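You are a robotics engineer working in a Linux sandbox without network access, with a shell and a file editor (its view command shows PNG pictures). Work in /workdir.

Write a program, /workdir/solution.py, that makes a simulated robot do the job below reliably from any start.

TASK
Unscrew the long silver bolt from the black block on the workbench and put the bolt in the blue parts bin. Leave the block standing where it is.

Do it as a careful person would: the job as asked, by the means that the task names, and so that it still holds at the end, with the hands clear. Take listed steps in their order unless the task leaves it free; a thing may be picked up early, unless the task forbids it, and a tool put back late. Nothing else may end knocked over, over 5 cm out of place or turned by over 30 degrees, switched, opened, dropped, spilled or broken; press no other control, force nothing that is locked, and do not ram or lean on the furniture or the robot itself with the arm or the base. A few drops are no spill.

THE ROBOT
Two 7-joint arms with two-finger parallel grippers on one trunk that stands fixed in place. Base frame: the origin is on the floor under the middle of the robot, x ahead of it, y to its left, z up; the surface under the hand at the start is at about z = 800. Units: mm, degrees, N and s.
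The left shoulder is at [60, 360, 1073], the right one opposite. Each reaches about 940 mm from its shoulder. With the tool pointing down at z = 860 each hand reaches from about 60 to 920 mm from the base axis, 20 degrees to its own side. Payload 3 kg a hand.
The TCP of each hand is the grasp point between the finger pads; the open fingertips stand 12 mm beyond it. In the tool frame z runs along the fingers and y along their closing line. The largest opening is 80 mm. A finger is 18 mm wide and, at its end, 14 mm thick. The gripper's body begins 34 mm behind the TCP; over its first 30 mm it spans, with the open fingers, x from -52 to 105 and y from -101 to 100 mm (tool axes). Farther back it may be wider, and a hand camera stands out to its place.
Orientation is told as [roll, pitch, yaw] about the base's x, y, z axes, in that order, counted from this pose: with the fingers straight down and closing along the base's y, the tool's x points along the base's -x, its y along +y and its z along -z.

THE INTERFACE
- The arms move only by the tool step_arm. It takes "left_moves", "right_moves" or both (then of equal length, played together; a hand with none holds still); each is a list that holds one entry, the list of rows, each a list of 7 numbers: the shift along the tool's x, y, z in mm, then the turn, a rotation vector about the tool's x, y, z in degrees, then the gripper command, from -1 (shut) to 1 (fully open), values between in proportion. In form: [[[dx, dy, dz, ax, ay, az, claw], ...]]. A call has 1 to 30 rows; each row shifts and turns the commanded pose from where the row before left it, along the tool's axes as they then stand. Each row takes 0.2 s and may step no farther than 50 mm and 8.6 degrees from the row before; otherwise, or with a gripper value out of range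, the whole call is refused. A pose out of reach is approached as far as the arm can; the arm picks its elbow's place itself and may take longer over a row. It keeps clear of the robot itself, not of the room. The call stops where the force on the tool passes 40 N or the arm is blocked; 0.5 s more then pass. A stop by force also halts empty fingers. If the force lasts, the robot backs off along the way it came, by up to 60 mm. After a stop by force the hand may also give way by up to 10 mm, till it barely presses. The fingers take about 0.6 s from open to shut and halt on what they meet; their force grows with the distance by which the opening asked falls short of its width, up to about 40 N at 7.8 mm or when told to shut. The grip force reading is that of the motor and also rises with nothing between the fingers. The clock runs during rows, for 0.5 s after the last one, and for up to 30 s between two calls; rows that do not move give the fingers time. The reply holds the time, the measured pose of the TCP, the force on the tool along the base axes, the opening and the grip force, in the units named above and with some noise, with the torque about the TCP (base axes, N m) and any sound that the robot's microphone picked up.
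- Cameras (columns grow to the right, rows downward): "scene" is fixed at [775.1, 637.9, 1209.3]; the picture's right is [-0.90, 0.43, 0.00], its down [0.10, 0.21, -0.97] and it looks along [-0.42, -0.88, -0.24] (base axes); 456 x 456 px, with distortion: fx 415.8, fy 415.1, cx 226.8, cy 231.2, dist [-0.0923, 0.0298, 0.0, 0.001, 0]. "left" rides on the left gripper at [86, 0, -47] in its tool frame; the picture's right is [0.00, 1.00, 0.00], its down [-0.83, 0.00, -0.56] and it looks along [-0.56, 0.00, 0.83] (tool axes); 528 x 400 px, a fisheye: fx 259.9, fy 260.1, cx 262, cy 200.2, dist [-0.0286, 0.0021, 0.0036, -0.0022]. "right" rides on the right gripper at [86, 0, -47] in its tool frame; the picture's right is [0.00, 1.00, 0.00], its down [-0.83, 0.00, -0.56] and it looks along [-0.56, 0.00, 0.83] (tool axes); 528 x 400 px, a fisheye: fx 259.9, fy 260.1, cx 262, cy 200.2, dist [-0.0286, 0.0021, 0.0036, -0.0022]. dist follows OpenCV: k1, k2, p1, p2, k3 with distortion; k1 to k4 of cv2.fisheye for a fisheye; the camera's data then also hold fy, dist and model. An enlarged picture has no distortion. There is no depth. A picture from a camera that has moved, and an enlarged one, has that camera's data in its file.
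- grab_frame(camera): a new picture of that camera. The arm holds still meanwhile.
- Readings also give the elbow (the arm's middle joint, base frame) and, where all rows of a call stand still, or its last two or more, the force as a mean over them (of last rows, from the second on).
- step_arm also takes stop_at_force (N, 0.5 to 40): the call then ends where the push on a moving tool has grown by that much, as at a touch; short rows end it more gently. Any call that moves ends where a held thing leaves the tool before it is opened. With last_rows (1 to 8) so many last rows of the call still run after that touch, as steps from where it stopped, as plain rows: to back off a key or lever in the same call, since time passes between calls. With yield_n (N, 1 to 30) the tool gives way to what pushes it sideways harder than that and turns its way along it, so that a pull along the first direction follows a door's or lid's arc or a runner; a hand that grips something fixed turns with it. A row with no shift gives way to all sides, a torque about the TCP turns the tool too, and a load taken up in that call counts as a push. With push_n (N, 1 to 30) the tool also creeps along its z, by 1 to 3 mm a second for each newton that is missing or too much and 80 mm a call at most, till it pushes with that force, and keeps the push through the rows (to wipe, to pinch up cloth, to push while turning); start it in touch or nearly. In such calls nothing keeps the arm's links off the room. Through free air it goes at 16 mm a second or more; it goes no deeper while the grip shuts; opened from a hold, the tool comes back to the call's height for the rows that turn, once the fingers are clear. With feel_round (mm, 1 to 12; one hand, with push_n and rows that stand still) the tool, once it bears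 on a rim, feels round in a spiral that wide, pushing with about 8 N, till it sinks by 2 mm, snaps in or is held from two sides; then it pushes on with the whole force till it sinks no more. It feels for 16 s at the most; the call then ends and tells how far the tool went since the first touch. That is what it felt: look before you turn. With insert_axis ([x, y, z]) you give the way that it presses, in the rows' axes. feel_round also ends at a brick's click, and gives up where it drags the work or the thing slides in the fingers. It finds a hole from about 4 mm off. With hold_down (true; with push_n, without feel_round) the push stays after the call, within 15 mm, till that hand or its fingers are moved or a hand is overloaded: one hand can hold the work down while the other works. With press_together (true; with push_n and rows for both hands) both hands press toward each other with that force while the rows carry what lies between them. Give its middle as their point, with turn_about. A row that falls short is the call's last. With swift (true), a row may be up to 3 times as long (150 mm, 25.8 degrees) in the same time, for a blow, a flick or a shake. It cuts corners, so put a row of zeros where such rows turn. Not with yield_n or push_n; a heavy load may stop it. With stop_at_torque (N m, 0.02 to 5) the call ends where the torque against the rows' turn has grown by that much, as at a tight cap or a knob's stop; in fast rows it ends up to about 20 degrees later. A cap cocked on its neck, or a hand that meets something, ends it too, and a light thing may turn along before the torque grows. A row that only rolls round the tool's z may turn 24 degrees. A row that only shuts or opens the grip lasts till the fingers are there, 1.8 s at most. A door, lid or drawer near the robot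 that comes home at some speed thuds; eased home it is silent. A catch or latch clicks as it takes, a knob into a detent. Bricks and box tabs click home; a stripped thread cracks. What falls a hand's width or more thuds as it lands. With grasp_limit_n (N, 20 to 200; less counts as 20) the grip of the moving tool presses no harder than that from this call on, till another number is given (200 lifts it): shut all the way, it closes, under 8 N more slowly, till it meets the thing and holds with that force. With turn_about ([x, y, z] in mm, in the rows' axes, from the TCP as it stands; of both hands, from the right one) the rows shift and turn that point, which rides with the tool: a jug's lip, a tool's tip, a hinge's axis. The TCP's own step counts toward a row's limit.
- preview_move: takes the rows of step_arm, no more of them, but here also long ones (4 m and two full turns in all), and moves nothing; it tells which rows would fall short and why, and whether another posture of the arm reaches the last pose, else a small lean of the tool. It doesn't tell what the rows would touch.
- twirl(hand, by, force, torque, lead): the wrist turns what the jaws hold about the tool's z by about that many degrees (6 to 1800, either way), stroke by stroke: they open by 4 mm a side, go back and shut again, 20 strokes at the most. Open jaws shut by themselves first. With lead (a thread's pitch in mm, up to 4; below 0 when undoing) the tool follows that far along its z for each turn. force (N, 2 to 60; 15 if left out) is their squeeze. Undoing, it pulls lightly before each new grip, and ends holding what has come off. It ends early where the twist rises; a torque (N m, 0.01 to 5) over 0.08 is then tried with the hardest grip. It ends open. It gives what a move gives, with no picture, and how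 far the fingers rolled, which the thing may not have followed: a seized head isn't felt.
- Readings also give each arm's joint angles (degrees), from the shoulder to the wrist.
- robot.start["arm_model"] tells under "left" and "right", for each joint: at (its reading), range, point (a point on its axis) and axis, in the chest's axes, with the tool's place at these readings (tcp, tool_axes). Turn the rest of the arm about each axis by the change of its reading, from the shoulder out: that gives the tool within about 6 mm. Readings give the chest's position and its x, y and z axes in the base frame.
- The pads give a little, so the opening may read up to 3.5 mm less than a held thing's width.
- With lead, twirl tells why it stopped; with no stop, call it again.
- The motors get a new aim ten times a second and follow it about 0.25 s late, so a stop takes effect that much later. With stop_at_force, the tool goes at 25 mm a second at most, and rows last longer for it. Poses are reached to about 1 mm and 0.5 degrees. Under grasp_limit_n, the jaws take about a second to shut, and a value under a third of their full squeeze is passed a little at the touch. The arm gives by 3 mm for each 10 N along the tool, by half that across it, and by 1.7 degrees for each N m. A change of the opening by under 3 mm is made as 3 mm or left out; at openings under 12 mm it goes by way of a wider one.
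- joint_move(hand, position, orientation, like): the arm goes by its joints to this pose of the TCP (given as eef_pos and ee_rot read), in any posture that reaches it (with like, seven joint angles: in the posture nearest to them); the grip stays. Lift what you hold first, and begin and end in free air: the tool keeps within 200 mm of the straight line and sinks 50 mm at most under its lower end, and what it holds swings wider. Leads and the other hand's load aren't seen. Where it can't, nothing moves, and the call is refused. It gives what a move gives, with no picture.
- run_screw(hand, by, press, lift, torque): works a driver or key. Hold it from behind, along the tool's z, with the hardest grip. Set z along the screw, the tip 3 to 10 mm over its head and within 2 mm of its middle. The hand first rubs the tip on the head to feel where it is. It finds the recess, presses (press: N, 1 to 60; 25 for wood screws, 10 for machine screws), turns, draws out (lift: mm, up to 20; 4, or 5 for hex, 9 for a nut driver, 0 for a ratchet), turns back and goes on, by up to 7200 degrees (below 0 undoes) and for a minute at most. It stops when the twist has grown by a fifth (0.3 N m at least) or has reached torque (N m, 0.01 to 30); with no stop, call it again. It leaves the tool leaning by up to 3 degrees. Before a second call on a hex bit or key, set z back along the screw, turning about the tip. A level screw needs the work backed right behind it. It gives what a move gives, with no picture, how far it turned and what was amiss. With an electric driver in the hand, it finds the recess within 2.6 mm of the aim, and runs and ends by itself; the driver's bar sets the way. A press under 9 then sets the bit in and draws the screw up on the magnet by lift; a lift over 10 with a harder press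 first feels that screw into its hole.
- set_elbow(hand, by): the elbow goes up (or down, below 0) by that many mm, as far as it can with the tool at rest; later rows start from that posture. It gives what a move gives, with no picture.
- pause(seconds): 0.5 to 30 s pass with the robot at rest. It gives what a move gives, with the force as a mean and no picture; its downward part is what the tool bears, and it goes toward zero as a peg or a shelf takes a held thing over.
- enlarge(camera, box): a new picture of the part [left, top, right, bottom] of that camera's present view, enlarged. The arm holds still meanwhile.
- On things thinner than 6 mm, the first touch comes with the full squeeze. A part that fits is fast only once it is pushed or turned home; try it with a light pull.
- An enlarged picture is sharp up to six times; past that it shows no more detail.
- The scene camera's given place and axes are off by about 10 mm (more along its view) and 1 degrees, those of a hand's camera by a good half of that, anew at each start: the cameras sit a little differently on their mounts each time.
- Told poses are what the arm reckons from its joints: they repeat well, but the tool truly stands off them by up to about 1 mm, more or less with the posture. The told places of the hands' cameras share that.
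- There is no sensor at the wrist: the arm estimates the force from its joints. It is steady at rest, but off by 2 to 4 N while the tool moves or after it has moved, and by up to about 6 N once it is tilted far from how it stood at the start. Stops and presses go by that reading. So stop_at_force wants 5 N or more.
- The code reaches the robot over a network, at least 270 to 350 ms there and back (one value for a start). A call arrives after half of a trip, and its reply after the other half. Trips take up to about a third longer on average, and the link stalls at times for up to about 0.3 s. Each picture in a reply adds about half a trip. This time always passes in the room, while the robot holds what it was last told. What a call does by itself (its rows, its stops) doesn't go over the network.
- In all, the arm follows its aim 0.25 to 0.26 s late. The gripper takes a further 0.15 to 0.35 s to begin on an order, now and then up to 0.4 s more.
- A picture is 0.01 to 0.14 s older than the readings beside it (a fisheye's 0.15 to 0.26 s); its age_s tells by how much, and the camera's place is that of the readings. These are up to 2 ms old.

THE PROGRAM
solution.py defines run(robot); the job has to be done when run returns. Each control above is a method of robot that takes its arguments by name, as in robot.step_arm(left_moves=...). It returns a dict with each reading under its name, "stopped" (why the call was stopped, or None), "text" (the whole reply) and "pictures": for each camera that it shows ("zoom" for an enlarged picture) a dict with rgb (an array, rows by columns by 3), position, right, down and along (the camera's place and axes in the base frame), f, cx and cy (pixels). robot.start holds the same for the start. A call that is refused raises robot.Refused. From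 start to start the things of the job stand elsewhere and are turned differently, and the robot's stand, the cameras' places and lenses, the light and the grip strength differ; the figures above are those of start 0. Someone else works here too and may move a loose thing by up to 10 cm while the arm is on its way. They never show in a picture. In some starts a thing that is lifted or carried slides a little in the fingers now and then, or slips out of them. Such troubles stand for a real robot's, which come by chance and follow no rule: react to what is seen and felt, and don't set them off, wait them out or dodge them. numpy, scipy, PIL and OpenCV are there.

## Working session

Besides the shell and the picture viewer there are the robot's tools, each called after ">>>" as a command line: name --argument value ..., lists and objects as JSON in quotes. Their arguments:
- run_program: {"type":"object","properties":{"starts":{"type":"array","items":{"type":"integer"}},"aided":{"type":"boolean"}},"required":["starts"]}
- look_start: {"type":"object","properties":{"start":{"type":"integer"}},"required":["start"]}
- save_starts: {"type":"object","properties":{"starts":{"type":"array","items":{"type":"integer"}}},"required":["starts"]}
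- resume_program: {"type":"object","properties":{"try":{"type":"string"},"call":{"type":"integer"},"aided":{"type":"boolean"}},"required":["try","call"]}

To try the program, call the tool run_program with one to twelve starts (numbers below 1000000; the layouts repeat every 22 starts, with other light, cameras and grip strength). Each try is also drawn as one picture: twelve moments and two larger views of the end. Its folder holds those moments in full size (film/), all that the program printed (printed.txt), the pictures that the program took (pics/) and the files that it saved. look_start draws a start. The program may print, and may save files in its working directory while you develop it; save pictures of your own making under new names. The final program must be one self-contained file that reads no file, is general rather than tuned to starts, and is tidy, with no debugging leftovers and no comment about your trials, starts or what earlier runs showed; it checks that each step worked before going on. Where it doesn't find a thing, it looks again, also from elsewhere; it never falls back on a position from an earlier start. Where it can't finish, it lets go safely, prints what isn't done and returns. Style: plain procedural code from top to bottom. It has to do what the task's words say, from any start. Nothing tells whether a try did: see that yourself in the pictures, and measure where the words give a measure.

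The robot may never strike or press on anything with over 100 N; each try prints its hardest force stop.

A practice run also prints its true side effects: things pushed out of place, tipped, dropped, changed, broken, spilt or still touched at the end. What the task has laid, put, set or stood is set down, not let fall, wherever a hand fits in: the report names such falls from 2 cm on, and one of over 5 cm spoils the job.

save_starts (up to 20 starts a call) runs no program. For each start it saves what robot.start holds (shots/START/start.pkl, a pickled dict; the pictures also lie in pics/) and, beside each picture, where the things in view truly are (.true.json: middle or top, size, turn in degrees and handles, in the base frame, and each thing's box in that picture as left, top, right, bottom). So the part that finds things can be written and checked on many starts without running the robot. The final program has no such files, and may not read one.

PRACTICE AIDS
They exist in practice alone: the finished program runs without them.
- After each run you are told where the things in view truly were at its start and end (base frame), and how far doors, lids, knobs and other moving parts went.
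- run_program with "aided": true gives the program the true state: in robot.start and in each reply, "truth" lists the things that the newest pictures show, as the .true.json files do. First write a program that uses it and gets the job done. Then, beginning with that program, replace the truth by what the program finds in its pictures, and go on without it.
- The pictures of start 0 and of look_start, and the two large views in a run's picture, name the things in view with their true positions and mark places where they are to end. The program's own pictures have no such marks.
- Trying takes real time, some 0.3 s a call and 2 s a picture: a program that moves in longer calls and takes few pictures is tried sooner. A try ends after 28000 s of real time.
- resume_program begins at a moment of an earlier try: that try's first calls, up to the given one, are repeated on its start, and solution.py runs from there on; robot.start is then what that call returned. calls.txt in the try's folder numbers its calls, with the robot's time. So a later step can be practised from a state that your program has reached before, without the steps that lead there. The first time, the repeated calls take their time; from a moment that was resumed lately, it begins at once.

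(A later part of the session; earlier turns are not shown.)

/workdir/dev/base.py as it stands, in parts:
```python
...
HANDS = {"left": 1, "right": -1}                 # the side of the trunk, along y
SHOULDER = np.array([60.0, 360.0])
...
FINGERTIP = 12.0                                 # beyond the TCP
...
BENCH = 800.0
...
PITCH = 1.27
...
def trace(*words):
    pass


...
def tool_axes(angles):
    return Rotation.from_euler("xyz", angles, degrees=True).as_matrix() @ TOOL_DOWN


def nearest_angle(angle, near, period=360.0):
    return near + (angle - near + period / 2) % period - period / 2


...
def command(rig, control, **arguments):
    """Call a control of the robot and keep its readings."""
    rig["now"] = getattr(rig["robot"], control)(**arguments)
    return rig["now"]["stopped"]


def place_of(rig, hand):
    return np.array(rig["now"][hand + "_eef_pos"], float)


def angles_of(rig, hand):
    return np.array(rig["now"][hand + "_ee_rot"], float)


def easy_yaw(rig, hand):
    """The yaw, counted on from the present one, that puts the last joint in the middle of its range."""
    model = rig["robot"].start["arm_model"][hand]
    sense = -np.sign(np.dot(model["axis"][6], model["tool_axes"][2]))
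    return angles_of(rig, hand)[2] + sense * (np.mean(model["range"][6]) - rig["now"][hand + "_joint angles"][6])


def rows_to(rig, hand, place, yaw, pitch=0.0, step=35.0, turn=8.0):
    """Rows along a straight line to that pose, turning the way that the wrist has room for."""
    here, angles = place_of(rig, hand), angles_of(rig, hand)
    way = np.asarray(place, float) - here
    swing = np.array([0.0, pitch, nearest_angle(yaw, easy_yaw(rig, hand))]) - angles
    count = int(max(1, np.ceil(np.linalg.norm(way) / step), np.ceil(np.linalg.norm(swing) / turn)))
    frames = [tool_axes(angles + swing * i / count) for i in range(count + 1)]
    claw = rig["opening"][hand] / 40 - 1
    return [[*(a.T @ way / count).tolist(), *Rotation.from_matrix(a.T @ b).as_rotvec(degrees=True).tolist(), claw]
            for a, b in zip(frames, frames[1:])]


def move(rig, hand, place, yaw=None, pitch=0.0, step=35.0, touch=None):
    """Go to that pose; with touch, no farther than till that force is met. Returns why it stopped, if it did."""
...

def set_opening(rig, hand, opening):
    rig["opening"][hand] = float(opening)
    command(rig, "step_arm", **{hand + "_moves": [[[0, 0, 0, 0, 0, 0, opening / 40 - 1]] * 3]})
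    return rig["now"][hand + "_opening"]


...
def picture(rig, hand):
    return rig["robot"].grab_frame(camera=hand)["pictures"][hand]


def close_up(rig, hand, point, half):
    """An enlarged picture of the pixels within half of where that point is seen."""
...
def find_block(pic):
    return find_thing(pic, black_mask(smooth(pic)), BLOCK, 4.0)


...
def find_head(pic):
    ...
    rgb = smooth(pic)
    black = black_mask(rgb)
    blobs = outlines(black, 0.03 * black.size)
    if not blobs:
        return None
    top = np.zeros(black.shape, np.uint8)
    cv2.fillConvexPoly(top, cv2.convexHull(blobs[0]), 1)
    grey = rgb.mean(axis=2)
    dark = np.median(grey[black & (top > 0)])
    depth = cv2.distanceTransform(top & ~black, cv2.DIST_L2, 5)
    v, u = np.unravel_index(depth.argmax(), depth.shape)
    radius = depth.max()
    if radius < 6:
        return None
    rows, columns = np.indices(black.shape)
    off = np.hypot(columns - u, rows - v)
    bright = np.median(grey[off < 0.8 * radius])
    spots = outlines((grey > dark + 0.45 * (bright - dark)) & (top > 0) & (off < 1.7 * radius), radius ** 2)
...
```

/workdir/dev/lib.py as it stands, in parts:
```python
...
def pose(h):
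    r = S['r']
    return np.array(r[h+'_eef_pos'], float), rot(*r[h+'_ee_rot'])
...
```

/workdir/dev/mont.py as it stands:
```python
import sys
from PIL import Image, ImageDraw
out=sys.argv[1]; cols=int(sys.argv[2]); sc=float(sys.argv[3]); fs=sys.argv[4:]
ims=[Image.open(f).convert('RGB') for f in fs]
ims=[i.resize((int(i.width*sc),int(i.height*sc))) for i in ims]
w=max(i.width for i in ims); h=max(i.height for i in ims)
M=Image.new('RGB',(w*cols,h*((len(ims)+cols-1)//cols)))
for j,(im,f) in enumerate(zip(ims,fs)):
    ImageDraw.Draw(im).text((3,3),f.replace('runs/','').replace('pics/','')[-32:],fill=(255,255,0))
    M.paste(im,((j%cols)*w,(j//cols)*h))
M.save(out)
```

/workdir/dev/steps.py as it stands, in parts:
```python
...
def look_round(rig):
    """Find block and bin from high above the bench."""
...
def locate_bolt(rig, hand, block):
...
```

```bash
cd /workdir; python3 dev/mont.py pics/a.png 5 0.6 $(ls runs/005_start0/pics/*zoom.png); sed -n '/located/,/^38 /p' runs/005_start10/log.txt | cut -c1-190; for s in 3 17; do grep ' T ' runs/005_start$s/log.txt | sed 's/.*block//' | uniq | tr '\n' ' ' | sed 's/, 834\]//g; s/ t0//g'; echo; done; tail -22 runs/005_start17/log.txt | cut -c1-250
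```

```text
   # located [513.06 132.1    3.13  -6.47] [-0.14 -0.03  0.16 -0.11 -0.03  0.14] [(np.float64(901.5), np.float64(0.7)), (np.float64(901.8), np.float64(0.9)), (np.float64(901.4), np.float64(0
24 34.0 step_arm l {'left_moves': 3} [427.5, 106.2, 994.2] [0.1, -0.1, -159.0] F [0.7, 0.0, -0.2] o 0.0 34.9 j7 -129.8    
25 35.7 step_arm l {'left_moves': 4} [513.1, 132.3, 926.1] [-0.2, -0.1, -179.7] F [-0.3, -0.2, 0.5] o 0.0 35.4 j7 -150.3    
26 36.7 step_arm l {'left_moves': 1} [512.9, 132.5, 925.8] [0.2, 0.1, -179.0] F [0.6, -0.1, 0.0] o 0.0 34.8 j7 -150.2    
27 37.8 step_arm l {'left_moves': 1} [513.7, 131.3, 924.8] [-0.3, 0.0, -179.6] F [0.2, 0.3, 0.0] o 0.0 34.5 j7 -149.9    
28 38.8 step_arm l {'left_moves': 1} [512.9, 132.5, 925.7] [0.2, 0.1, -179.0] F [0.2, 0.3, -0.7] o 0.0 34.6 j7 -150.1    
29 41.5 step_arm l {'left_moves': 17, 'stop_at_force': 5} [513.2, 132.0, 916.2] [0.3, -0.2, -179.4] F [0.2, 0.3, -0.1] o 0.0 34.2 j7 -150.2   stopped in row 9 (left hand): the force on the t
   # top 904.2
30 42.6 step_arm l {'left_moves': 1} [512.2, 132.6, 925.9] [0.1, 0.2, -179.4] F [-0.1, -0.3, -0.9] o 0.0 35.1 j7 -150.4    
31 44.4 step_arm l {'left_moves': 3} [512.4, 132.4, 926.0] [0.1, 0.2, -179.4] F [-0.1, -0.5, -0.9] o 24.0 0.1 j7 -150.4    
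32 46.2 step_arm l {'left_moves': 1, 'stop_at_force': 8} [512.6, 132.5, 902.3] [-0.3, 0.0, -179.4] F [-0.6, -0.9, 1.8] o 24.0 0.1 j7 -148.5    
33 47.4 step_arm l {'left_moves': 1} [513.3, 131.6, 902.3] [0.3, -0.3, -179.4] F [-0.5, -0.6, 1.3] o 24.0 0.0 j7 -149.4    
34 48.5 step_arm l {'left_moves': 1} [513.9, 132.1, 902.5] [0.1, 0.1, -179.4] F [-0.6, -0.7, 1.5] o 24.0 0.1 j7 -148.9    
35 49.7 step_arm l {'left_moves': 1} [512.5, 132.4, 901.5] [-0.3, 0.0, -179.4] F [-0.3, -0.9, 1.6] o 24.0 0.3 j7 -148.4    
36 50.8 step_arm l {'left_moves': 1} [512.7, 131.7, 902.5] [0.1, 0.1, -179.4] F [-0.4, -0.3, 1.5] o 24.0 0.1 j7 -148.9    
37 grab_frame l {}
   T bolt [513, 132, 880] y-90 t0; bin [430, -12, 838] y-68 t0; block [520, 150, 834] y-90 t0
   # fits [([524.8, 153.6, 270.0], 3.5), ([633.6, 9.7, 10.0], 28.9), ([631.6, 249.3, -10.0], 31.1)]
38 63.3 twirl l {'by': -180, 'lead': -1.27} [512.4, 131.6, 903.1] [0.0, -0.1, 1.2] F [0.1, -0.1, 0.1] o 18.4 0.1 j7 29.1 -180.0 2  
 [470, 100 y-90  [470, 99 y-90  [469, 98 y-90  [469, 97 y-90  [469, 98 y-91  [471, 100 y-88  [470, 100 y-89  [469, 100 y-90  [469, 99 y-89  [470, 98 y-87  [469, 100 y-89  [469, 98 y-87  [468, 99 y-88  [468, 98 y-88  [468, 99 y-88  [469, 98 y-87  [469, 100 y-87 
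 [470, 150 y-90  [472, 149 y-87  [470, 150 y-90  [472, 150 y-86  [470, 150 y-90  [470, 147 y-88  [470, 150 y-89  [470, 150 y-90  [470, 150 y-89  [471, 149 y-87  [469, 149 y-90  [471, 149 y-86  [471, 150 y-87  [469, 150 y-89  [471, 151 y-85  [469, 151 y-89  [471, 148 y-85  [470, 151 y-86 
131 grab_frame r {}
   T bolt [806, -82, 968] y-149 t1; bin [827, -79, 838] y-7 t0; block [470, 151, 834] y-86 t0
   # fits [([820.8, -78.0, -5.7], 3.8)]
132 395.4 step_arm r {'right_moves': 2} [807.5, -80.8, 981.7] [0.1, 0.0, 0.0] F [-0.7, -0.7, 0.9] o 10.4 26.6 j7 21.4    ['right hand out of reach, approached as far as the arm can: row 1 (row 1: the arm is stretched; short by 19.0 mm and 0.0 degrees
133 grab_frame r {}
   T bolt [808, -81, 959] y-150 t1; bin [827, -79, 838] y-7 t0; block [470, 151, 834] y-86 t0
   # fits [([822.3, -63.5, 172.4], 3.7)]
134 400.8 step_arm r {'right_moves': 4, 'stop_at_force': 8} [816.8, -79.5, 884.3] [0.1, 0.0, 0.0] F [-0.4, -0.9, 0.5] o 10.4 27.0 j7 20.6    ['right hand out of reach, approached as far as the arm can: row 4 (row 4: the arm is stretched; short by 20.
135 grab_frame r {}
   T bolt [817, -80, 861] y-150 t1; bin [827, -79, 838] y-7 t0; block [470, 151, 834] y-86 t0
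136 408.0 step_arm r {'right_moves': 30, 'stop_at_force': 5} [817.8, -80.8, 855.7] [0.1, -0.2, 0.0] F [0.5, 0.4, 1.3] o 10.4 27.0 j7 20.1    
137 410.5 step_arm r {'right_moves': 11, 'stop_at_force': 5} [817.8, -80.6, 850.5] [0.1, -0.1, 0.0] F [-0.4, -1.2, 1.8] o 10.4 26.9 j7 20.1   stopped in row 8 (right hand): the force on the tool changed by as much as was asked; the commanded pose now
138 grab_frame r {}
   T bolt [818, -81, 827] y-150 t1; bin [827, -79, 838] y-7 t0; block [470, 151, 834] y-86 t0
139 412.6 step_arm r {'right_moves': 3} [817.8, -80.6, 850.5] [0.1, -0.1, 0.0] F [-0.5, -1.3, 1.5] o 22.3 0.1 j7 20.1    
140 grab_frame r {}
   T bolt [818, -81, 827] y-150 t0; bin [827, -79, 838] y-7 t0; block [470, 151, 834] y-86 t0
141 414.3 step_arm r {'right_moves': 4} [817.7, -80.8, 895.9] [0.1, -0.2, 0.0] F [-0.7, -0.3, -0.1] o 22.3 0.1 j7 20.1    ['right hand out of reach, approached as far as the arm can: row 2 (row 2: the arm is stretched; short by 9.0 mm and 0.0 degrees
142 415.3 step_arm r {'right_moves': 4} [817.7, -80.3, 899.2] [-0.3, -0.4, 0.0] F [-0.5, -1.2, -0.5] o 22.3 0.1 j7 20.3    ['right hand out of reach, approached as far as the arm can: row 1 (row 1: the arm is stretched; short by 24.0 mm and 0.0 degre
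143 grab_frame r {}
   T bolt [818, -81, 827] y-150 t0; bin [827, -79, 838] y-7 t0; block [470, 151, 834] y-86 t0
   # fits [([812.7, -62.5, 172.5], 9.3)]
```

View /workdir/pics/a.png

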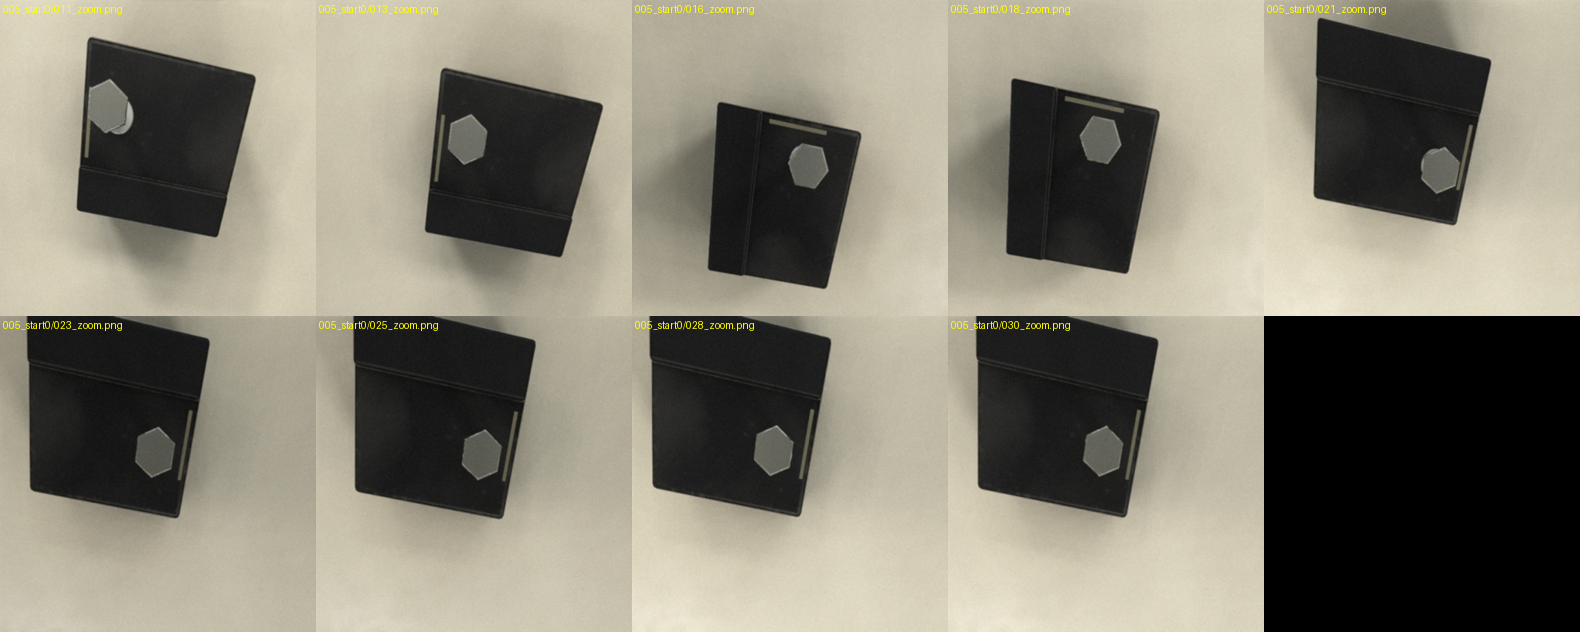

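```bash
cd /workdir; grep -m1 'out of reach' runs/005_start17/log.txt | cut -c150-700; python3 - <<'E'
import re
s=open('dev/base.py').read()
a=s.index('def rows_to'); b=s.index('def set_opening')
s=s[:a]+'''def move(rig, hand, place, yaw=None, pitch=0.0, step=35.0, turn=8.0, touch=None):
    """Go along a straight line to that pose, turning the way that the wrist has room for.

    With touch, go no farther than till that force is met. Returns why the move stopped, if it did.
    """
    measured = np.r_[place_of(rig, hand), angles_of(rig, hand)]
    aim = rig["aim"].get(hand, measured)
    aim[5] = nearest_angle(aim[5], measured[5])
    if np.abs(aim - measured).max() > 2.5:
        aim = measured
    goal = np.r_[place, 0.0, pitch, aim[5] if yaw is None else nearest_angle(yaw, easy_yaw(rig, hand))]
    count = int(max(1, np.ceil(np.linalg.norm((goal - aim)[:3]) / step), np.ceil(np.linalg.norm((goal - aim)[3:]) / turn)))
    shift = (goal - aim)[:3] / count
    frames = [tool_axes(pose[3:]) for pose in np.linspace(aim, goal, count + 1)]
    rows = [[*(a.T @ shift).tolist(), *Rotation.from_matrix(a.T @ b).as_rotvec(degrees=True).tolist(),
             rig["opening"][hand] / 40 - 1] for a, b in zip(frames, frames[1:])]
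    limits = {} if touch is None else {"stop_at_force": touch}
    rig["aim"][hand] = goal
    for first in range(0, count, 30):
        stopped = command(rig, "step_arm", **{hand + "_moves": [rows[first:first + 30]]}, **limits)
        if stopped:
            goal[2] = place_of(rig, hand)[2]
            return stopped
    trace("lag", (place_of(rig, hand) - goal[:3]).round(1), (nearest_angle(angles_of(rig, hand) - goal[3:], 0)).round(1))
    return None


'''+s[b:]
s=s.replace('''    dark = np.median(grey[black & (top > 0)])
    depth = cv2.distanceTransform(top & ~black, cv2.DIST_L2, 5)''','''    dark = np.median(grey[black & (top > 0)])
    depth = cv2.distanceTransform(top & (grey > dark + 0.15 * (np.percentile(grey, 75) - dark)), cv2.DIST_L2, 5)''')
open('dev/base.py','w').write(s)
E
cat > dev/e4.py <<'E'
def run(robot):
    rig = {"robot": robot, "now": robot.start, "opening": {hand: 80.0 for hand in HANDS}, "aim": {}}
    block, bin_ = look_round(rig)
    hand = min(HANDS, key=lambda h: max(np.linalg.norm(t[:2] - SHOULDER * [1, HANDS[h]]) for t in (block, bin_)))
    other = [h for h in HANDS if h != hand][0]
    move(rig, other, [300, HANDS[other] * 480, BENCH + 350], 0)
    move(rig, hand, [*block[:2], BENCH + 230], 0)
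    block = find_block(picture(rig, hand))
    spot, top, corner = locate_bolt(rig, hand, block)
    set_opening(rig, hand, 0)
    move(rig, hand, [*spot, top + 24], easy_yaw(rig, hand))
    yaw = nearest_angle(corner, easy_yaw(rig, hand) - 120, 60)
    move(rig, hand, [*spot, top + 24], yaw)
    move(rig, hand, [*spot, top], step=1.5, touch=5)
    top = place_of(rig, hand)[2] - FINGERTIP
    trace('top', top)
    move(rig, hand, [*spot, top + 22])
    set_opening(rig, hand, 22)
    z = top - 2
    move(rig, hand, [*spot, z], touch=8)
    for k in range(9):
        press = [0, 0, 0, 0, 1.5, 1.5, 1.5, 3, 3][k]
        trace('stroke', k, press)
        set_opening(rig, hand, 7)
        if press: move(rig, hand, [*spot, z - press])
        picture(rig, hand)
        z += PITCH * 240 / 360
        move(rig, hand, [*spot, z - press], yaw + 240)
        picture(rig, hand)
        set_opening(rig, hand, 22)
        move(rig, hand, [*spot, z], yaw)
        picture(rig, hand)
E
cat dev/base.py dev/steps.py dev/e4.py dev/log.py > solution.py
```

```text
pproached as far as the arm can: row 1 (row 1: the arm is stretched; short by 19.0 mm and 0.0 degrees)']
```

>>> run_program --starts '[0,10]' --aided true

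```text
start 0: the program ran to its end; ended at 232 s after 101 calls; force stops 0; side effects: block black was pushed out of place; picture: runs/006_start0/film.png
truly, at the start (base frame, mm): long bolt middle [463.0, 82.0, 880.0], turned -90.0 degrees; parts bin middle [654.0, -297.0, 838.0], turned 27.0 degrees; test block middle [470.0, 100.0, 834.0], turned -90.0 degrees; dowel pin middle [522.0, -479.0, 831.0], turned -90.0 degrees; dowel pin middle [522.0, -507.0, 831.0], turned -90.0 degrees; dowel pin middle [522.0, -535.0, 831.0], turned -90.0 degrees; vise release button middle [816.0, 127.0, 848.0], slid to -0.0 (shut 0.0, open 6.0); pin rack middle [522.0, -535.0, 811.0], turned -90.0 degrees; parts bin middle [664.0, -490.0, 838.0], turned -90.0 degrees; medium bolt middle [652.0, -477.0, 807.0], turned -8.0 degrees; short bolt middle [671.0, -480.0, 814.0], turned -139.0 degrees; vise jaw middle [864.0, 196.0, 833.0], slid to 61.6 (shut 0.0, open 97.0)
truly, at the end (base frame, mm): long bolt middle [462.0, 82.0, 887.0], turned -90.0 degrees; parts bin middle [654.0, -297.0, 838.0], turned 27.0 degrees; test block middle [444.0, 77.0, 834.0], turned 39.0 degrees; vise release button middle [816.0, 127.0, 848.0], slid to -0.0 (shut 0.0, open 6.0); vise handle middle [864.0, 14.0, 847.0], turned to 0.0 degrees (shut 0.0, open 360.0); vise jaw middle [864.0, 196.0, 833.0], slid to 61.6 (shut 0.0, open 97.0)
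truly, parts that move: vise release button slides from 0 (shut) to 6 (open) mm: -0 at the start, -0 to -0 on the way, -0 at the end; vise jaw slides from 0 (shut) to 97 (open) mm: 61.6 at the start, 61.6 to 61.6 on the way, 61.6 at the end; vise handle turns from 0 (shut) to 360 (open) degrees: 0 at the start, 0 to 0 on the way, 0 at the end

start 10: the program ran to its end; ended at 232 s after 102 calls; force stops 0; side effects: none; picture: runs/006_start10/film.png
truly, at the start (base frame, mm): long bolt middle [513.0, 132.0, 880.0], turned -90.0 degrees; parts bin middle [430.0, -12.0, 838.0], turned -68.0 degrees; test block middle [520.0, 150.0, 834.0], turned -90.0 degrees; dowel pin middle [572.0, -429.0, 831.0], turned -90.0 degrees; parts bin middle [714.0, -440.0, 838.0], turned -90.0 degrees; short bolt middle [721.0, -430.0, 814.0], turned -139.0 degrees; dowel pin middle [572.0, -457.0, 831.0], turned -90.0 degrees; medium bolt middle [702.0, -427.0, 807.0], turned -8.0 degrees; vise release button middle [866.0, 177.0, 848.0], slid to -0.0 (shut 0.0, open 6.0); medium bolt middle [732.0, -435.0, 807.0], turned -124.0 degrees; short bolt middle [743.0, -447.0, 807.0], turned 131.0 degrees; dowel pin middle [572.0, -485.0, 831.0], turned -90.0 degrees; medium bolt middle [741.0, -463.0, 810.0], turned 48.0 degrees; medium bolt middle [764.0, -453.0, 807.0], turned -179.0 degrees; pin rack middle [572.0, -485.0, 811.0], turned -90.0 degrees; vise jaw middle [914.0, 246.0, 833.0], slid to 61.6 (shut 0.0, open 97.0)
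truly, at the end (base frame, mm): long bolt middle [513.0, 132.0, 887.0], turned -90.0 degrees; parts bin middle [430.0, -12.0, 838.0], turned -68.0 degrees; test block middle [519.0, 150.0, 834.0], turned -87.0 degrees; vise release button middle [866.0, 177.0, 848.0], slid to -0.0 (shut 0.0, open 6.0); vise handle middle [914.0, 64.0, 847.0], turned to 0.0 degrees (shut 0.0, open 360.0); dowel pin middle [572.0, -485.0, 831.0], turned -90.0 degrees; dowel pin middle [572.0, -457.0, 831.0], turned -90.0 degrees; dowel pin middle [572.0, -429.0, 831.0], turned -90.0 degrees; vise jaw middle [914.0, 246.0, 833.0], slid to 61.6 (shut 0.0, open 97.0); pin rack middle [572.0, -485.0, 811.0], turned -90.0 degrees; silver housing bushing middle [570.0, -630.0, 829.0], slid to 0.0 (shut 0.0, open 12.0)
truly, parts that move: vise release button slides from 0 (shut) to 6 (open) mm: -0 at the start, -0 to -0 on the way, -0 at the end; vise jaw slides from 0 (shut) to 97 (open) mm: 61.6 at the start, 61.6 to 61.6 on the way, 61.6 at the end; silver housing bushing slides from 0 (shut) to 12 (open) mm: 0 at the start, 0 to 0 on the way, 0 at the end; vise handle turns from 0 (shut) to 360 (open) degrees: 0 at the start, 0 to 0 on the way, 0 at the end
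```

```bash
cd /workdir/runs; for s in 0 10; do grep located 006_start$s/log.txt | cut -c1-90; sed -n '/# top/,$p' 006_start$s/log.txt | grep ' T \|stroke' | sed 's/; bin[^;]*//; s/ t0//g; s/, 834//; s/   T bolt//; s/; block//' | tr '\n' '|' | sed 's/   # /\n/g'; echo; done;  sed -n '/stroke 0/,/stroke 2/p' 006_start0/log.txt | grep -v 'grab\| T ' | cut -c1-150;  sed -n '/stroke 7/,/stroke 8/p' 006_start0/log.txt | grep -v 'grab\| T ' | cut -c1-150
```

```text
   # located [ 4.6148e+02  8.1860e+01  7.9000e+00 -9.0000e-02] [ 0.08  0.01 -0.07 -0.09 -0

stroke 0 0| [463, 82, 880] y-90 [470, 100] y-90| [460, 81, 881] y150 [468, 99] y-90| [460, 81, 881] y151 [468, 99] y-90|
stroke 1 0| [460, 82, 881] y150 t1 [468, 99] y-90 t1| [462, 83, 881] y30 [469, 101] y-89| [462, 83, 881] y30 [469, 101] y-89|
stroke 2 0| [462, 83, 881] y30 [469, 100] y-89| [461, 82, 882] y-90 [468, 100] y-89| [461, 82, 882] y-90 [468, 100] y-89|
stroke 3 0| [461, 82, 882] y-90 [468, 100] y-89| [461, 83, 883] y150 [469, 100] y-89| [461, 83, 883] y151 [469, 100] y-89|
stroke 4 1.5| [461, 83, 883] y150 [469, 100] y-89| [461, 83, 884] y30 [469, 100] y-89| [461, 83, 884] y30 [469, 100] y-89|
stroke 5 1.5| [462, 81, 885] y31 t1 [469, 98] y-89 t1| [461, 81, 885] y-89 [451, 96] y-33 t1| [461, 81, 885] y-89 [451, 97] y-33|
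stroke 6 1.5| [462, 81, 885] y-89 [451, 97] y-33| [462, 82, 885] y150 [451, 98] y-33| [461, 82, 885] y151 [451, 98] y-33|
stroke 7 3| [461, 81, 886] y151 t1 [452, 96] y-34 t1| [462, 81, 886] y30 [444, 76] y38| [462, 81, 886] y30 [444, 76] y38|
stroke 8 3| [462, 82, 886] y30 [444, 76] y38| [462, 82, 887] y-90 [444, 77] y40| [462, 82, 887] y-90 [444, 77] y39|
   # located [513.16 131.91   3.03  -6.56] [-0.04  0.09 -0.06 -0.13  0.09  0.04] [(np.floa

stroke 0 0| [513, 132, 880] y-90 [520, 150] y-90| [513, 132, 881] y151 [520, 149] y-89| [513, 132, 881] y150 [520, 149] y-89|
stroke 1 0| [513, 132, 881] y151 [520, 149] y-89| [513, 132, 881] y31 [520, 149] y-90| [513, 132, 881] y31 [520, 149] y-90|
stroke 2 0| [513, 132, 881] y31 [520, 149] y-90| [513, 132, 882] y-89 [520, 150] y-88| [513, 132, 882] y-89 [520, 150] y-88|
stroke 3 0| [513, 132, 882] y-89 [520, 150] y-88| [513, 132, 883] y151 [520, 150] y-88| [513, 132, 883] y151 [520, 150] y-88|
stroke 4 1.5| [513, 132, 883] y151 [520, 150] y-89| [513, 132, 884] y31 [520, 150] y-88| [513, 132, 884] y30 [520, 150] y-88|
stroke 5 1.5| [513, 132, 884] y30 [520, 150] y-88| [513, 132, 885] y-90 [520, 150] y-88| [513, 132, 885] y-90 [520, 150] y-89|
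stroke 6 1.5| [513, 132, 885] y-89 [520, 149] y-89| [513, 132, 886] y151 [520, 149] y-88| [513, 132, 886] y151 [520, 149] y-88|
stroke 7 3| [513, 132, 886] y150 [520, 149] y-88| [513, 131, 887] y30 [520, 149] y-88| [513, 132, 887] y30 [520, 149] y-88|
stroke 8 3| [513, 132, 887] y30 [520, 150] y-88| [513, 132, 887] y-90 [519, 150] y-87| [513, 132, 887] y-90 [519, 150] y-87|
   # stroke 0 0
27 44.4 step_arm r {'right_moves': 3} [460.8, 82.5, 902.5] [0.2, 0.1, 0.7] F [0.1, -0.1, 1.0] o 10.4 20.5 j7 59.0    
29 51.8 step_arm r {'right_moves': 30} [460.8, 82.9, 903.2] [0.1, -0.1, -119.2] F [-1.2, 0.7, 2.8] o 10.4 20.6 j7 -160.0    
   # lag [-0.7  1.  -0. ] [ 0.1 -0.1  0.3]
31 54.1 step_arm r {'right_moves': 3} [460.9, 82.9, 901.9] [0.1, -0.1, -119.3] F [-0.1, -0.6, 1.4] o 22.4 0.0 j7 -159.9    
32 61.0 step_arm r {'right_moves': 30} [461.1, 82.8, 903.1] [-0.1, -0.2, 0.6] F [0.2, 0.4, 0.7] o 22.4 0.1 j7 59.4    
   # lag [-0.4  0.9 -0.1] [-0.1 -0.2  0.1]
   # stroke 1 0
34 63.2 step_arm r {'right_moves': 3} [461.2, 82.9, 902.6] [0.0, -0.1, 0.6] F [0.6, -1.4, -0.2] o 10.4 20.4 j7 59.3    
36 70.6 step_arm r {'right_moves': 30} [461.4, 82.2, 902.9] [0.1, 0.2, -119.0] F [-1.4, 0.5, 0.2] o 10.4 20.7 j7 -160.2    
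   # lag [-0.1  0.3 -1.2] [0.1 0.2 0.5]
38 73.1 step_arm r {'right_moves': 3} [461.4, 82.2, 902.9] [0.1, 0.2, -119.3] F [-1.2, 0.5, 0.2] o 22.4 0.1 j7 -160.0    
39 80.0 step_arm r {'right_moves': 30} [461.4, 82.2, 902.4] [-0.1, 0.1, 0.3] F [0.0, -0.4, -0.4] o 22.4 0.0 j7 59.4    
   # lag [-0.1  0.3 -1.7] [-0.1  0.1 -0.2]
   # stroke 2 0
   # stroke 7 3
85 191.0 step_arm r {'right_moves': 3} [461.2, 81.8, 903.6] [-0.2, 0.0, 0.7] F [-0.9, 0.4, 0.7] o 10.4 16.4 j7 58.5    
86 192.1 step_arm r {'right_moves': 1} [461.2, 81.1, 904.5] [0.1, -0.2, 0.7] F [0.4, -0.6, -3.3] o 10.4 16.4 j7 58.4    
   # lag [-0.3 -0.8 -0.8] [ 0.1 -0.2  0. ]
88 199.6 step_arm r {'right_moves': 30} [462.0, 81.6, 905.0] [0.1, 0.2, -119.4] F [0.2, -1.7, -2.1] o 10.4 16.7 j7 -160.4    
   # lag [ 0.5 -0.3 -1.2] [0.1 0.2 0.1]
90 202.0 step_arm r {'right_moves': 3} [461.8, 81.4, 905.7] [0.1, 0.1, -119.7] F [-0.2, -1.2, 0.4] o 21.6 0.1 j7 -160.2    
91 208.9 step_arm r {'right_moves': 30} [461.6, 81.5, 908.5] [0.2, 0.2, 7.9] F [-0.2, 0.0, 0.2] o 21.6 0.1 j7 51.0    
92 210.1 step_arm r {'right_moves': 1} [461.8, 81.3, 908.6] [0.2, 0.1, 0.4] F [0.5, 0.6, -0.7] o 21.6 0.2 j7 58.1    
   # lag [ 0.3 -0.6 -0.6] [ 0.2  0.1 -0.1]
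   # stroke 8 3
```

```bash
cd /workdir; python3 - <<'E'
s=open('dev/base.py').read()
s=s.replace("turn=8.0, touch=None):","turn=8.0, touch=None, push=None):")
s=s.replace('''    limits = {} if touch is None else {"stop_at_force": touch}
''','''    limits = {name: force for name, force in [("stop_at_force", touch), ("push_n", push)] if force}
''')
open('dev/base.py','w').write(s)
s=open('dev/e4.py').read()
a=s.index('    for k in range(9)')
s=s[:a]+'''    for k in range(14):
        trace('stroke', k)
        set_opening(rig, hand, 0)
        picture(rig, hand)
        command(rig, "step_arm", **{hand + "_moves": [[[0,0,0,0,0,0,-1]]*5 + [[0,0,0,0,0,-10,-1]]*24]}, push_n=8)
        rig['aim'][hand][5] += 240
        z += PITCH * 240 / 360
        picture(rig, hand)
        if k >= 10: close_up(rig, hand, [*spot, 885], 80)
        set_opening(rig, hand, 20)
        rig['aim'][hand][2] = place_of(rig, hand)[2]
        move(rig, hand, [*spot, z], yaw)
        picture(rig, hand)
'''
open('dev/e5.py','w').write(s)
E
cat dev/base.py dev/steps.py dev/e5.py dev/log.py > solution.py
```

```text
(no output)
```

>>> run_program --starts '[0,10]' --aided true

```text
start 0: the program ran to its end; ended at 322 s after 130 calls; force stops 0; side effects: none; picture: runs/007_start0/film.png
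truly, at the start (base frame, mm): long bolt middle [463.0, 82.0, 880.0], turned -90.0 degrees; parts bin middle [654.0, -297.0, 838.0], turned 27.0 degrees; test block middle [470.0, 100.0, 834.0], turned -90.0 degrees; dowel pin middle [522.0, -479.0, 831.0], turned -90.0 degrees; dowel pin middle [522.0, -507.0, 831.0], turned -90.0 degrees; dowel pin middle [522.0, -535.0, 831.0], turned -90.0 degrees; vise release button middle [816.0, 127.0, 848.0], slid to -0.0 (shut 0.0, open 6.0); pin rack middle [522.0, -535.0, 811.0], turned -90.0 degrees; parts bin middle [664.0, -490.0, 838.0], turned -90.0 degrees; medium bolt middle [652.0, -477.0, 807.0], turned -8.0 degrees; short bolt middle [671.0, -480.0, 814.0], turned -139.0 degrees; vise jaw middle [864.0, 196.0, 833.0], slid to 61.6 (shut 0.0, open 97.0)
truly, at the end (base frame, mm): long bolt middle [462.0, 83.0, 890.0], turned 30.0 degrees; parts bin middle [654.0, -297.0, 838.0], turned 27.0 degrees; test block middle [469.0, 100.0, 834.0], turned -89.0 degrees; vise release button middle [816.0, 127.0, 848.0], slid to -0.0 (shut 0.0, open 6.0); vise handle middle [864.0, 14.0, 847.0], turned to 0.0 degrees (shut 0.0, open 360.0); vise jaw middle [864.0, 196.0, 833.0], slid to 61.6 (shut 0.0, open 97.0)
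truly, parts that move: vise release button slides from 0 (shut) to 6 (open) mm: -0 at the start, -0 to -0 on the way, -0 at the end; vise jaw slides from 0 (shut) to 97 (open) mm: 61.6 at the start, 61.6 to 61.6 on the way, 61.6 at the end; vise handle turns from 0 (shut) to 360 (open) degrees: 0 at the start, 0 to 0 on the way, 0 at the end

start 10: the program ran to its end; ended at 320 s after 132 calls; force stops 0; side effects: none; picture: runs/007_start10/film.png
truly, at the start (base frame, mm): long bolt middle [513.0, 132.0, 880.0], turned -90.0 degrees; parts bin middle [430.0, -12.0, 838.0], turned -68.0 degrees; test block middle [520.0, 150.0, 834.0], turned -90.0 degrees; dowel pin middle [572.0, -429.0, 831.0], turned -90.0 degrees; parts bin middle [714.0, -440.0, 838.0], turned -90.0 degrees; short bolt middle [721.0, -430.0, 814.0], turned -139.0 degrees; dowel pin middle [572.0, -457.0, 831.0], turned -90.0 degrees; medium bolt middle [702.0, -427.0, 807.0], turned -8.0 degrees; vise release button middle [866.0, 177.0, 848.0], slid to -0.0 (shut 0.0, open 6.0); medium bolt middle [732.0, -435.0, 807.0], turned -124.0 degrees; short bolt middle [743.0, -447.0, 807.0], turned 131.0 degrees; dowel pin middle [572.0, -485.0, 831.0], turned -90.0 degrees; medium bolt middle [741.0, -463.0, 810.0], turned 48.0 degrees; medium bolt middle [764.0, -453.0, 807.0], turned -179.0 degrees; pin rack middle [572.0, -485.0, 811.0], turned -90.0 degrees; vise jaw middle [914.0, 246.0, 833.0], slid to 61.6 (shut 0.0, open 97.0)
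truly, at the end (base frame, mm): long bolt middle [513.0, 131.0, 890.0], turned 30.0 degrees; parts bin middle [430.0, -12.0, 838.0], turned -68.0 degrees; test block middle [521.0, 149.0, 834.0], turned -90.0 degrees; vise release button middle [866.0, 177.0, 848.0], slid to -0.0 (shut 0.0, open 6.0); vise handle middle [914.0, 64.0, 847.0], turned to 0.0 degrees (shut 0.0, open 360.0); dowel pin middle [572.0, -485.0, 831.0], turned -90.0 degrees; dowel pin middle [572.0, -457.0, 831.0], turned -90.0 degrees; dowel pin middle [572.0, -429.0, 831.0], turned -90.0 degrees; vise jaw middle [914.0, 246.0, 833.0], slid to 61.6 (shut 0.0, open 97.0); pin rack middle [572.0, -485.0, 811.0], turned -90.0 degrees; silver housing bushing middle [570.0, -630.0, 829.0], slid to 0.0 (shut 0.0, open 12.0)
truly, parts that move: vise release button slides from 0 (shut) to 6 (open) mm: -0 at the start, -0 to -0 on the way, -0 at the end; vise jaw slides from 0 (shut) to 97 (open) mm: 61.6 at the start, 61.6 to 61.6 on the way, 61.6 at the end; silver housing bushing slides from 0 (shut) to 12 (open) mm: 0 at the start, 0 to 0 on the way, 0 at the end; vise handle turns from 0 (shut) to 360 (open) degrees: 0 at the start, 0 to 0 on the way, 0 at the end
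```

```bash
cd /workdir/runs; for s in 0 10; do sed -n '/# top/,$p' 007_start$s/log.txt | grep ' T \|stroke' | sed 's/; bin[^;]*//; s/ t0//g; s/, 834//; s/   T bolt//; s/; block//' | tr '\n' '|' | sed 's/   # /\n/g'; echo; done;  sed -n '/stroke 0/,/stroke 3/p' 007_start0/log.txt | grep -v 'grab\| T ' | cut -c1-250;  sed -n '/stroke 11/,$p' 007_start0/log.txt | grep -v 'grab\| T ' | cut -c1-250
```

```text
stroke 0| [463, 82, 880] y-90 [470, 100] y-90| [462, 83, 881] y150 [469, 100] y-91| [462, 83, 881] y150 [469, 100] y-91|
stroke 1| [462, 82, 881] y150 [469, 100] y-90| [462, 82, 881] y30 [469, 100] y-90| [462, 82, 881] y29 [469, 100] y-91|
stroke 2| [462, 82, 881] y31 [469, 100] y-91| [462, 83, 882] y-90 [469, 100] y-90| [462, 83, 882] y-90 [469, 100] y-90|
stroke 3| [462, 82, 882] y-90 [469, 100] y-90| [462, 83, 883] y150 [469, 100] y-90| [462, 83, 883] y150 [469, 100] y-91|
stroke 4| [462, 82, 883] y150 [469, 100] y-91| [462, 83, 884] y30 [469, 100] y-90| [461, 83, 884] y30 [469, 100] y-91|
stroke 5| [461, 82, 884] y30 [469, 100] y-91| [462, 83, 885] y-90 [469, 100] y-90| [461, 83, 885] y-90 [469, 100] y-90|
stroke 6| [461, 83, 885] y-89 [469, 100] y-90| [462, 83, 886] y151 [469, 100] y-90| [462, 83, 886] y151 [469, 100] y-90|
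stroke 7| [462, 82, 886] y151 [469, 100] y-90| [462, 83, 887] y31 [469, 100] y-90| [462, 83, 887] y31 [469, 100] y-90|
stroke 8| [462, 82, 887] y31 [469, 100] y-90| [462, 83, 887] y-90 [469, 100] y-90| [462, 82, 887] y-90 [469, 100] y-90|
stroke 9| [462, 82, 887] y-89 [469, 100] y-90| [462, 83, 888] y151 [469, 100] y-90| [462, 82, 888] y151 [469, 100] y-89|
stroke 10| [462, 82, 888] y150 [469, 100] y-89| [462, 82, 889] y30 [469, 100] y-89| [462, 82, 889] y30 [469, 100] y-89| [462, 82, 889] y30 [469, 100] y-89|
stroke 11| [462, 82, 889] y30 [469, 100] y-89| [462, 82, 890] y-90 [469, 100] y-89| [462, 82, 890] y-90 [469, 100] y-89| [462, 82, 890] y-90 [469, 100] y-89|
stroke 12| [462, 82, 890] y-90 [469, 100] y-89| [462, 83, 890] y150 [469, 100] y-89| [462, 83, 890] y150 [469, 100] y-89| [462, 83, 890] y150 [469, 100] y-89|
stroke 13| [462, 82, 890] y150 [469, 100] y-89| [462, 83, 890] y30 [469, 100] y-89| [462, 83, 890] y30 [469, 100] y-89| [462, 83, 890] y30 [469, 100] y-89|

stroke 0| [513, 132, 880] y-90 [520, 150] y-90| [513, 132, 881] y150 [520, 150] y-90| [513, 132, 881] y150 [520, 150] y-90|
stroke 1| [513, 132, 881] y150 [520, 150] y-90| [513, 132, 881] y30 [520, 149] y-90| [513, 132, 881] y30 [520, 149] y-90|
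stroke 2| [513, 132, 881] y31 [520, 149] y-90| [513, 132, 882] y-89 [521, 149] y-89| [513, 132, 882] y-90 [520, 149] y-89|
stroke 3| [513, 132, 882] y-90 [520, 149] y-89| [513, 132, 883] y151 [521, 149] y-89| [513, 132, 883] y151 [521, 149] y-89|
stroke 4| [513, 132, 883] y151 [521, 150] y-89| [513, 131, 884] y31 [521, 149] y-90| [513, 131, 884] y31 [521, 149] y-90|
stroke 5| [513, 132, 884] y31 [520, 149] y-90| [513, 131, 885] y-89 [521, 149] y-90| [513, 131, 885] y-89 [521, 149] y-90|
stroke 6| [513, 132, 885] y-89 [521, 149] y-90| [513, 131, 886] y151 [521, 149] y-90| [513, 131, 886] y151 [521, 149] y-90|
stroke 7| [513, 132, 886] y151 [521, 149] y-90| [513, 132, 887] y31 [520, 149] y-90| [513, 132, 887] y31 [520, 149] y-90|
stroke 8| [513, 132, 887] y31 [520, 149] y-90| [513, 132, 887] y-89 [520, 149] y-90| [513, 132, 887] y-89 [520, 149] y-90|
stroke 9| [513, 132, 887] y-89 [520, 149] y-90| [513, 132, 888] y150 [521, 149] y-90| [513, 132, 888] y150 [520, 149] y-90|
stroke 10| [513, 132, 888] y150 [520, 149] y-90| [513, 131, 889] y30 [521, 149] y-90| [513, 131, 889] y30 [521, 149] y-90| [513, 132, 889] y30 [521, 149] y-90|
stroke 11| [513, 132, 889] y31 [521, 149] y-90| [513, 132, 890] y-90 [521, 149] y-90| [513, 131, 890] y-90 [521, 149] y-90| [513, 132, 890] y-90 [521, 149] y-90|
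stroke 12| [513, 132, 890] y-90 [521, 149] y-90| [513, 131, 890] y150 [521, 149] y-90| [513, 131, 890] y150 [521, 149] y-90| [513, 131, 890] y150 [521, 149] y-90|
stroke 13| [513, 132, 890] y150 t1 [521, 149] y-90| [513, 131, 890] y30 [521, 149] y-90| [513, 131, 890] y30 [521, 149] y-90| [513, 131, 890] y30 [521, 149] y-90|
   # stroke 0
27 46.3 step_arm r {'right_moves': 3} [461.6, 82.1, 902.8] [0.0, 0.1, 0.4] F [0.8, -0.1, 1.6] o 10.0 40.1 j7 59.3    
29 53.6 step_arm r {'right_moves': 29, 'push_n': 8} [461.7, 83.4, 903.3] [0.2, 0.3, -119.5] F [-0.2, -1.3, 8.3] o 10.0 39.8 j7 -160.9    
31 56.5 step_arm r {'right_moves': 3} [461.7, 83.6, 903.3] [0.2, 0.1, -119.5] F [-1.1, -1.0, -0.3] o 20.0 0.1 j7 -161.0    
32 63.4 step_arm r {'right_moves': 30} [461.1, 82.6, 899.7] [0.2, -0.1, 0.1] F [-1.0, -0.6, 0.6] o 20.0 0.0 j7 58.3    
   # lag [-0.5  0.8 -3.7] [ 0.2 -0.1 -0.4]
   # stroke 1
34 65.9 step_arm r {'right_moves': 3} [460.7, 82.5, 899.8] [0.2, -0.1, 0.4] F [-0.2, 0.5, 1.3] o 10.0 40.6 j7 58.0    
36 73.2 step_arm r {'right_moves': 29, 'push_n': 8} [461.8, 82.9, 900.6] [0.0, 0.0, -119.3] F [-0.4, -0.1, 7.1] o 9.6 40.2 j7 -162.4    
38 76.0 step_arm r {'right_moves': 3} [461.7, 82.9, 900.6] [0.1, 0.0, -119.3] F [-0.3, -0.8, 0.3] o 20.0 0.0 j7 -162.4    
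39 82.9 step_arm r {'right_moves': 30} [461.4, 82.5, 900.1] [0.1, -0.2, 0.4] F [1.0, -0.2, -0.2] o 20.0 0.0 j7 56.6    
   # lag [-0.2  0.7 -4.2] [ 0.1 -0.2 -0.1]
   # stroke 2
41 85.3 step_arm r {'right_moves': 3} [461.5, 82.7, 899.9] [0.1, -0.2, 0.6] F [1.9, -0.3, -0.4] o 10.0 40.4 j7 56.3    
43 92.7 step_arm r {'right_moves': 29, 'push_n': 8} [461.7, 82.7, 900.7] [0.2, 0.3, -119.6] F [0.2, -0.1, 5.4] o 10.0 40.3 j7 -163.6    
45 95.6 step_arm r {'right_moves': 3} [461.7, 82.7, 900.8] [0.2, 0.2, -119.7] F [0.1, -0.3, -0.7] o 20.0 0.1 j7 -163.6    
46 102.5 step_arm r {'right_moves': 30} [462.2, 82.1, 900.6] [0.1, 0.0, 0.1] F [0.3, -0.1, 0.1] o 20.0 0.1 j7 55.1    
   # lag [ 0.6  0.3 -4.5] [ 0.1  0.  -0.4]
   # stroke 3
   # stroke 11
106 262.9 step_arm r {'right_moves': 3} [461.6, 82.6, 908.6] [0.2, 0.1, 0.5] F [-0.7, -0.8, 1.3] o 9.6 40.3 j7 51.8    
108 270.2 step_arm r {'right_moves': 29, 'push_n': 8} [462.4, 83.3, 909.4] [0.2, 0.1, -119.8] F [2.3, 1.0, 6.5] o 9.6 40.3 j7 -169.7    
110 enlarge r {'box': [183, 194, 343, 354]}
111 273.4 step_arm r {'right_moves': 3} [462.3, 83.2, 909.4] [0.2, 0.1, -119.8] F [0.1, 0.8, 0.0] o 20.0 0.0 j7 -169.7    
112 280.3 step_arm r {'right_moves': 30} [461.1, 82.6, 909.1] [0.0, 0.0, 0.4] F [1.8, -0.1, 1.0] o 20.0 0.0 j7 52.1    
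   # lag [-0.5  0.8 -3.7] [ 0.   0.  -0.1]
   # stroke 12
114 282.7 step_arm r {'right_moves': 3} [461.5, 82.3, 909.1] [-0.1, 0.0, 0.7] F [0.8, -1.6, 0.4] o 10.0 40.1 j7 51.9    
116 290.0 step_arm r {'right_moves': 29, 'push_n': 8} [461.6, 83.1, 909.0] [-0.1, -0.1, -119.6] F [-0.4, -2.8, 8.1] o 9.6 40.1 j7 -170.1    
118 enlarge r {'box': [185, 194, 345, 354]}
119 293.4 step_arm r {'right_moves': 3} [461.5, 83.1, 909.0] [-0.2, 0.0, -119.6] F [-1.0, 0.8, 0.7] o 20.0 0.1 j7 -170.1    
120 300.2 step_arm r {'right_moves': 30} [461.4, 82.8, 911.6] [0.3, 0.0, 0.6] F [-0.5, -0.2, 0.2] o 20.0 0.0 j7 51.7    
   # lag [-0.2  1.  -2. ] [0.3 0.  0.1]
   # stroke 13
122 302.7 step_arm r {'right_moves': 3} [461.4, 82.5, 911.4] [0.2, 0.1, 0.4] F [-1.0, -0.4, 1.0] o 10.0 39.3 j7 51.9    
124 309.9 step_arm r {'right_moves': 29, 'push_n': 8} [461.9, 83.1, 911.2] [-0.1, 0.0, -119.4] F [0.4, -0.4, 9.9] o 10.0 40.0 j7 -170.6    
126 enlarge r {'box': [184, 191, 344, 351]}
127 313.2 step_arm r {'right_moves': 3} [461.9, 83.0, 911.2] [-0.1, 0.0, -119.4] F [-0.8, 0.4, 0.5] o 20.0 0.1 j7 -170.6    
128 320.0 step_arm r {'right_moves': 30} [461.5, 82.2, 910.4] [-0.2, 0.2, 8.2] F [0.3, 0.0, 0.4] o 20.0 0.1 j7 44.6    
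129 321.2 step_arm r {'right_moves': 1} [461.6, 82.8, 910.9] [0.2, 0.0, 0.3] F [-0.2, -0.1, 1.1] o 20.0 0.1 j7 52.0    
   # lag [ 0.   1.  -3.6] [ 0.2  0.  -0.2]
```

```bash
cd /workdir; grep -n 'push_n' runs/007_start0/log.txt | cut -c1-30 | tail -5; cat > dev/e6.py <<'E'
def run(robot):
    rig = {"robot": robot, "now": robot.start, "opening": {hand: 0.0 for hand in HANDS}, "aim": {}}
    hand = 'right'
    st = command(rig, 'twirl', hand=hand, by=-6, lead=-PITCH, force=40)
    picture(rig, hand)
    if not st:
        set_opening(rig, hand, 0)
        p = place_of(rig, hand)
        for dz in (4, 8, 14):
            move(rig, hand, p + [0, 0, dz]); picture(rig, hand)
        return
    p = place_of(rig, hand)
    move(rig, hand, [p[0], p[1], 945]); picture(rig, hand)
    for k in range(5):
        command(rig, 'pause', seconds=20); picture(rig, hand)
E
cat dev/base.py dev/steps.py dev/e6.py dev/log.py > solution.py
```

```text
176:93 230.1 step_arm r {'righ
188:100 249.5 step_arm r {'rig
202:108 270.2 step_arm r {'rig
216:116 290.0 step_arm r {'rig
230:124 309.9 step_arm r {'rig
```

>>> resume_program --try "007_start0" --call 116 --aided true

```text
start 0: the program ran to its end; ended at 302 s after 9 calls; force stops 0; side effects: bolt is still touched; picture: runs/008_start0/film.png
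truly, at the start (base frame, mm): long bolt middle [463.0, 82.0, 880.0], turned -90.0 degrees; parts bin middle [654.0, -297.0, 838.0], turned 27.0 degrees; test block middle [470.0, 100.0, 834.0], turned -90.0 degrees; dowel pin middle [522.0, -479.0, 831.0], turned -90.0 degrees; dowel pin middle [522.0, -507.0, 831.0], turned -90.0 degrees; dowel pin middle [522.0, -535.0, 831.0], turned -90.0 degrees; vise release button middle [816.0, 127.0, 848.0], slid to -0.0 (shut 0.0, open 6.0); pin rack middle [522.0, -535.0, 811.0], turned -90.0 degrees; parts bin middle [664.0, -490.0, 838.0], turned -90.0 degrees; medium bolt middle [652.0, -477.0, 807.0], turned -8.0 degrees; short bolt middle [671.0, -480.0, 814.0], turned -139.0 degrees; vise jaw middle [864.0, 196.0, 833.0], slid to 61.6 (shut 0.0, open 97.0)
truly, at the end (base frame, mm): long bolt middle [462.0, 82.0, 903.0], turned 156.0 degrees; parts bin middle [654.0, -297.0, 838.0], turned 27.0 degrees; test block middle [469.0, 100.0, 834.0], turned -89.0 degrees; vise release button middle [816.0, 127.0, 848.0], slid to -0.0 (shut 0.0, open 6.0); vise handle middle [864.0, 14.0, 847.0], turned to 0.0 degrees (shut 0.0, open 360.0); vise jaw middle [864.0, 196.0, 833.0], slid to 61.6 (shut 0.0, open 97.0)
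truly, parts that move: vise release button slides from 0 (shut) to 6 (open) mm: -0 at the start, -0 to -0 on the way, -0 at the end; vise jaw slides from 0 (shut) to 97 (open) mm: 61.6 at the start, 61.6 to 61.6 on the way, 61.6 at the end; vise handle turns from 0 (shut) to 360 (open) degrees: 0 at the start, 0 to 0 on the way, 0 at the end
```

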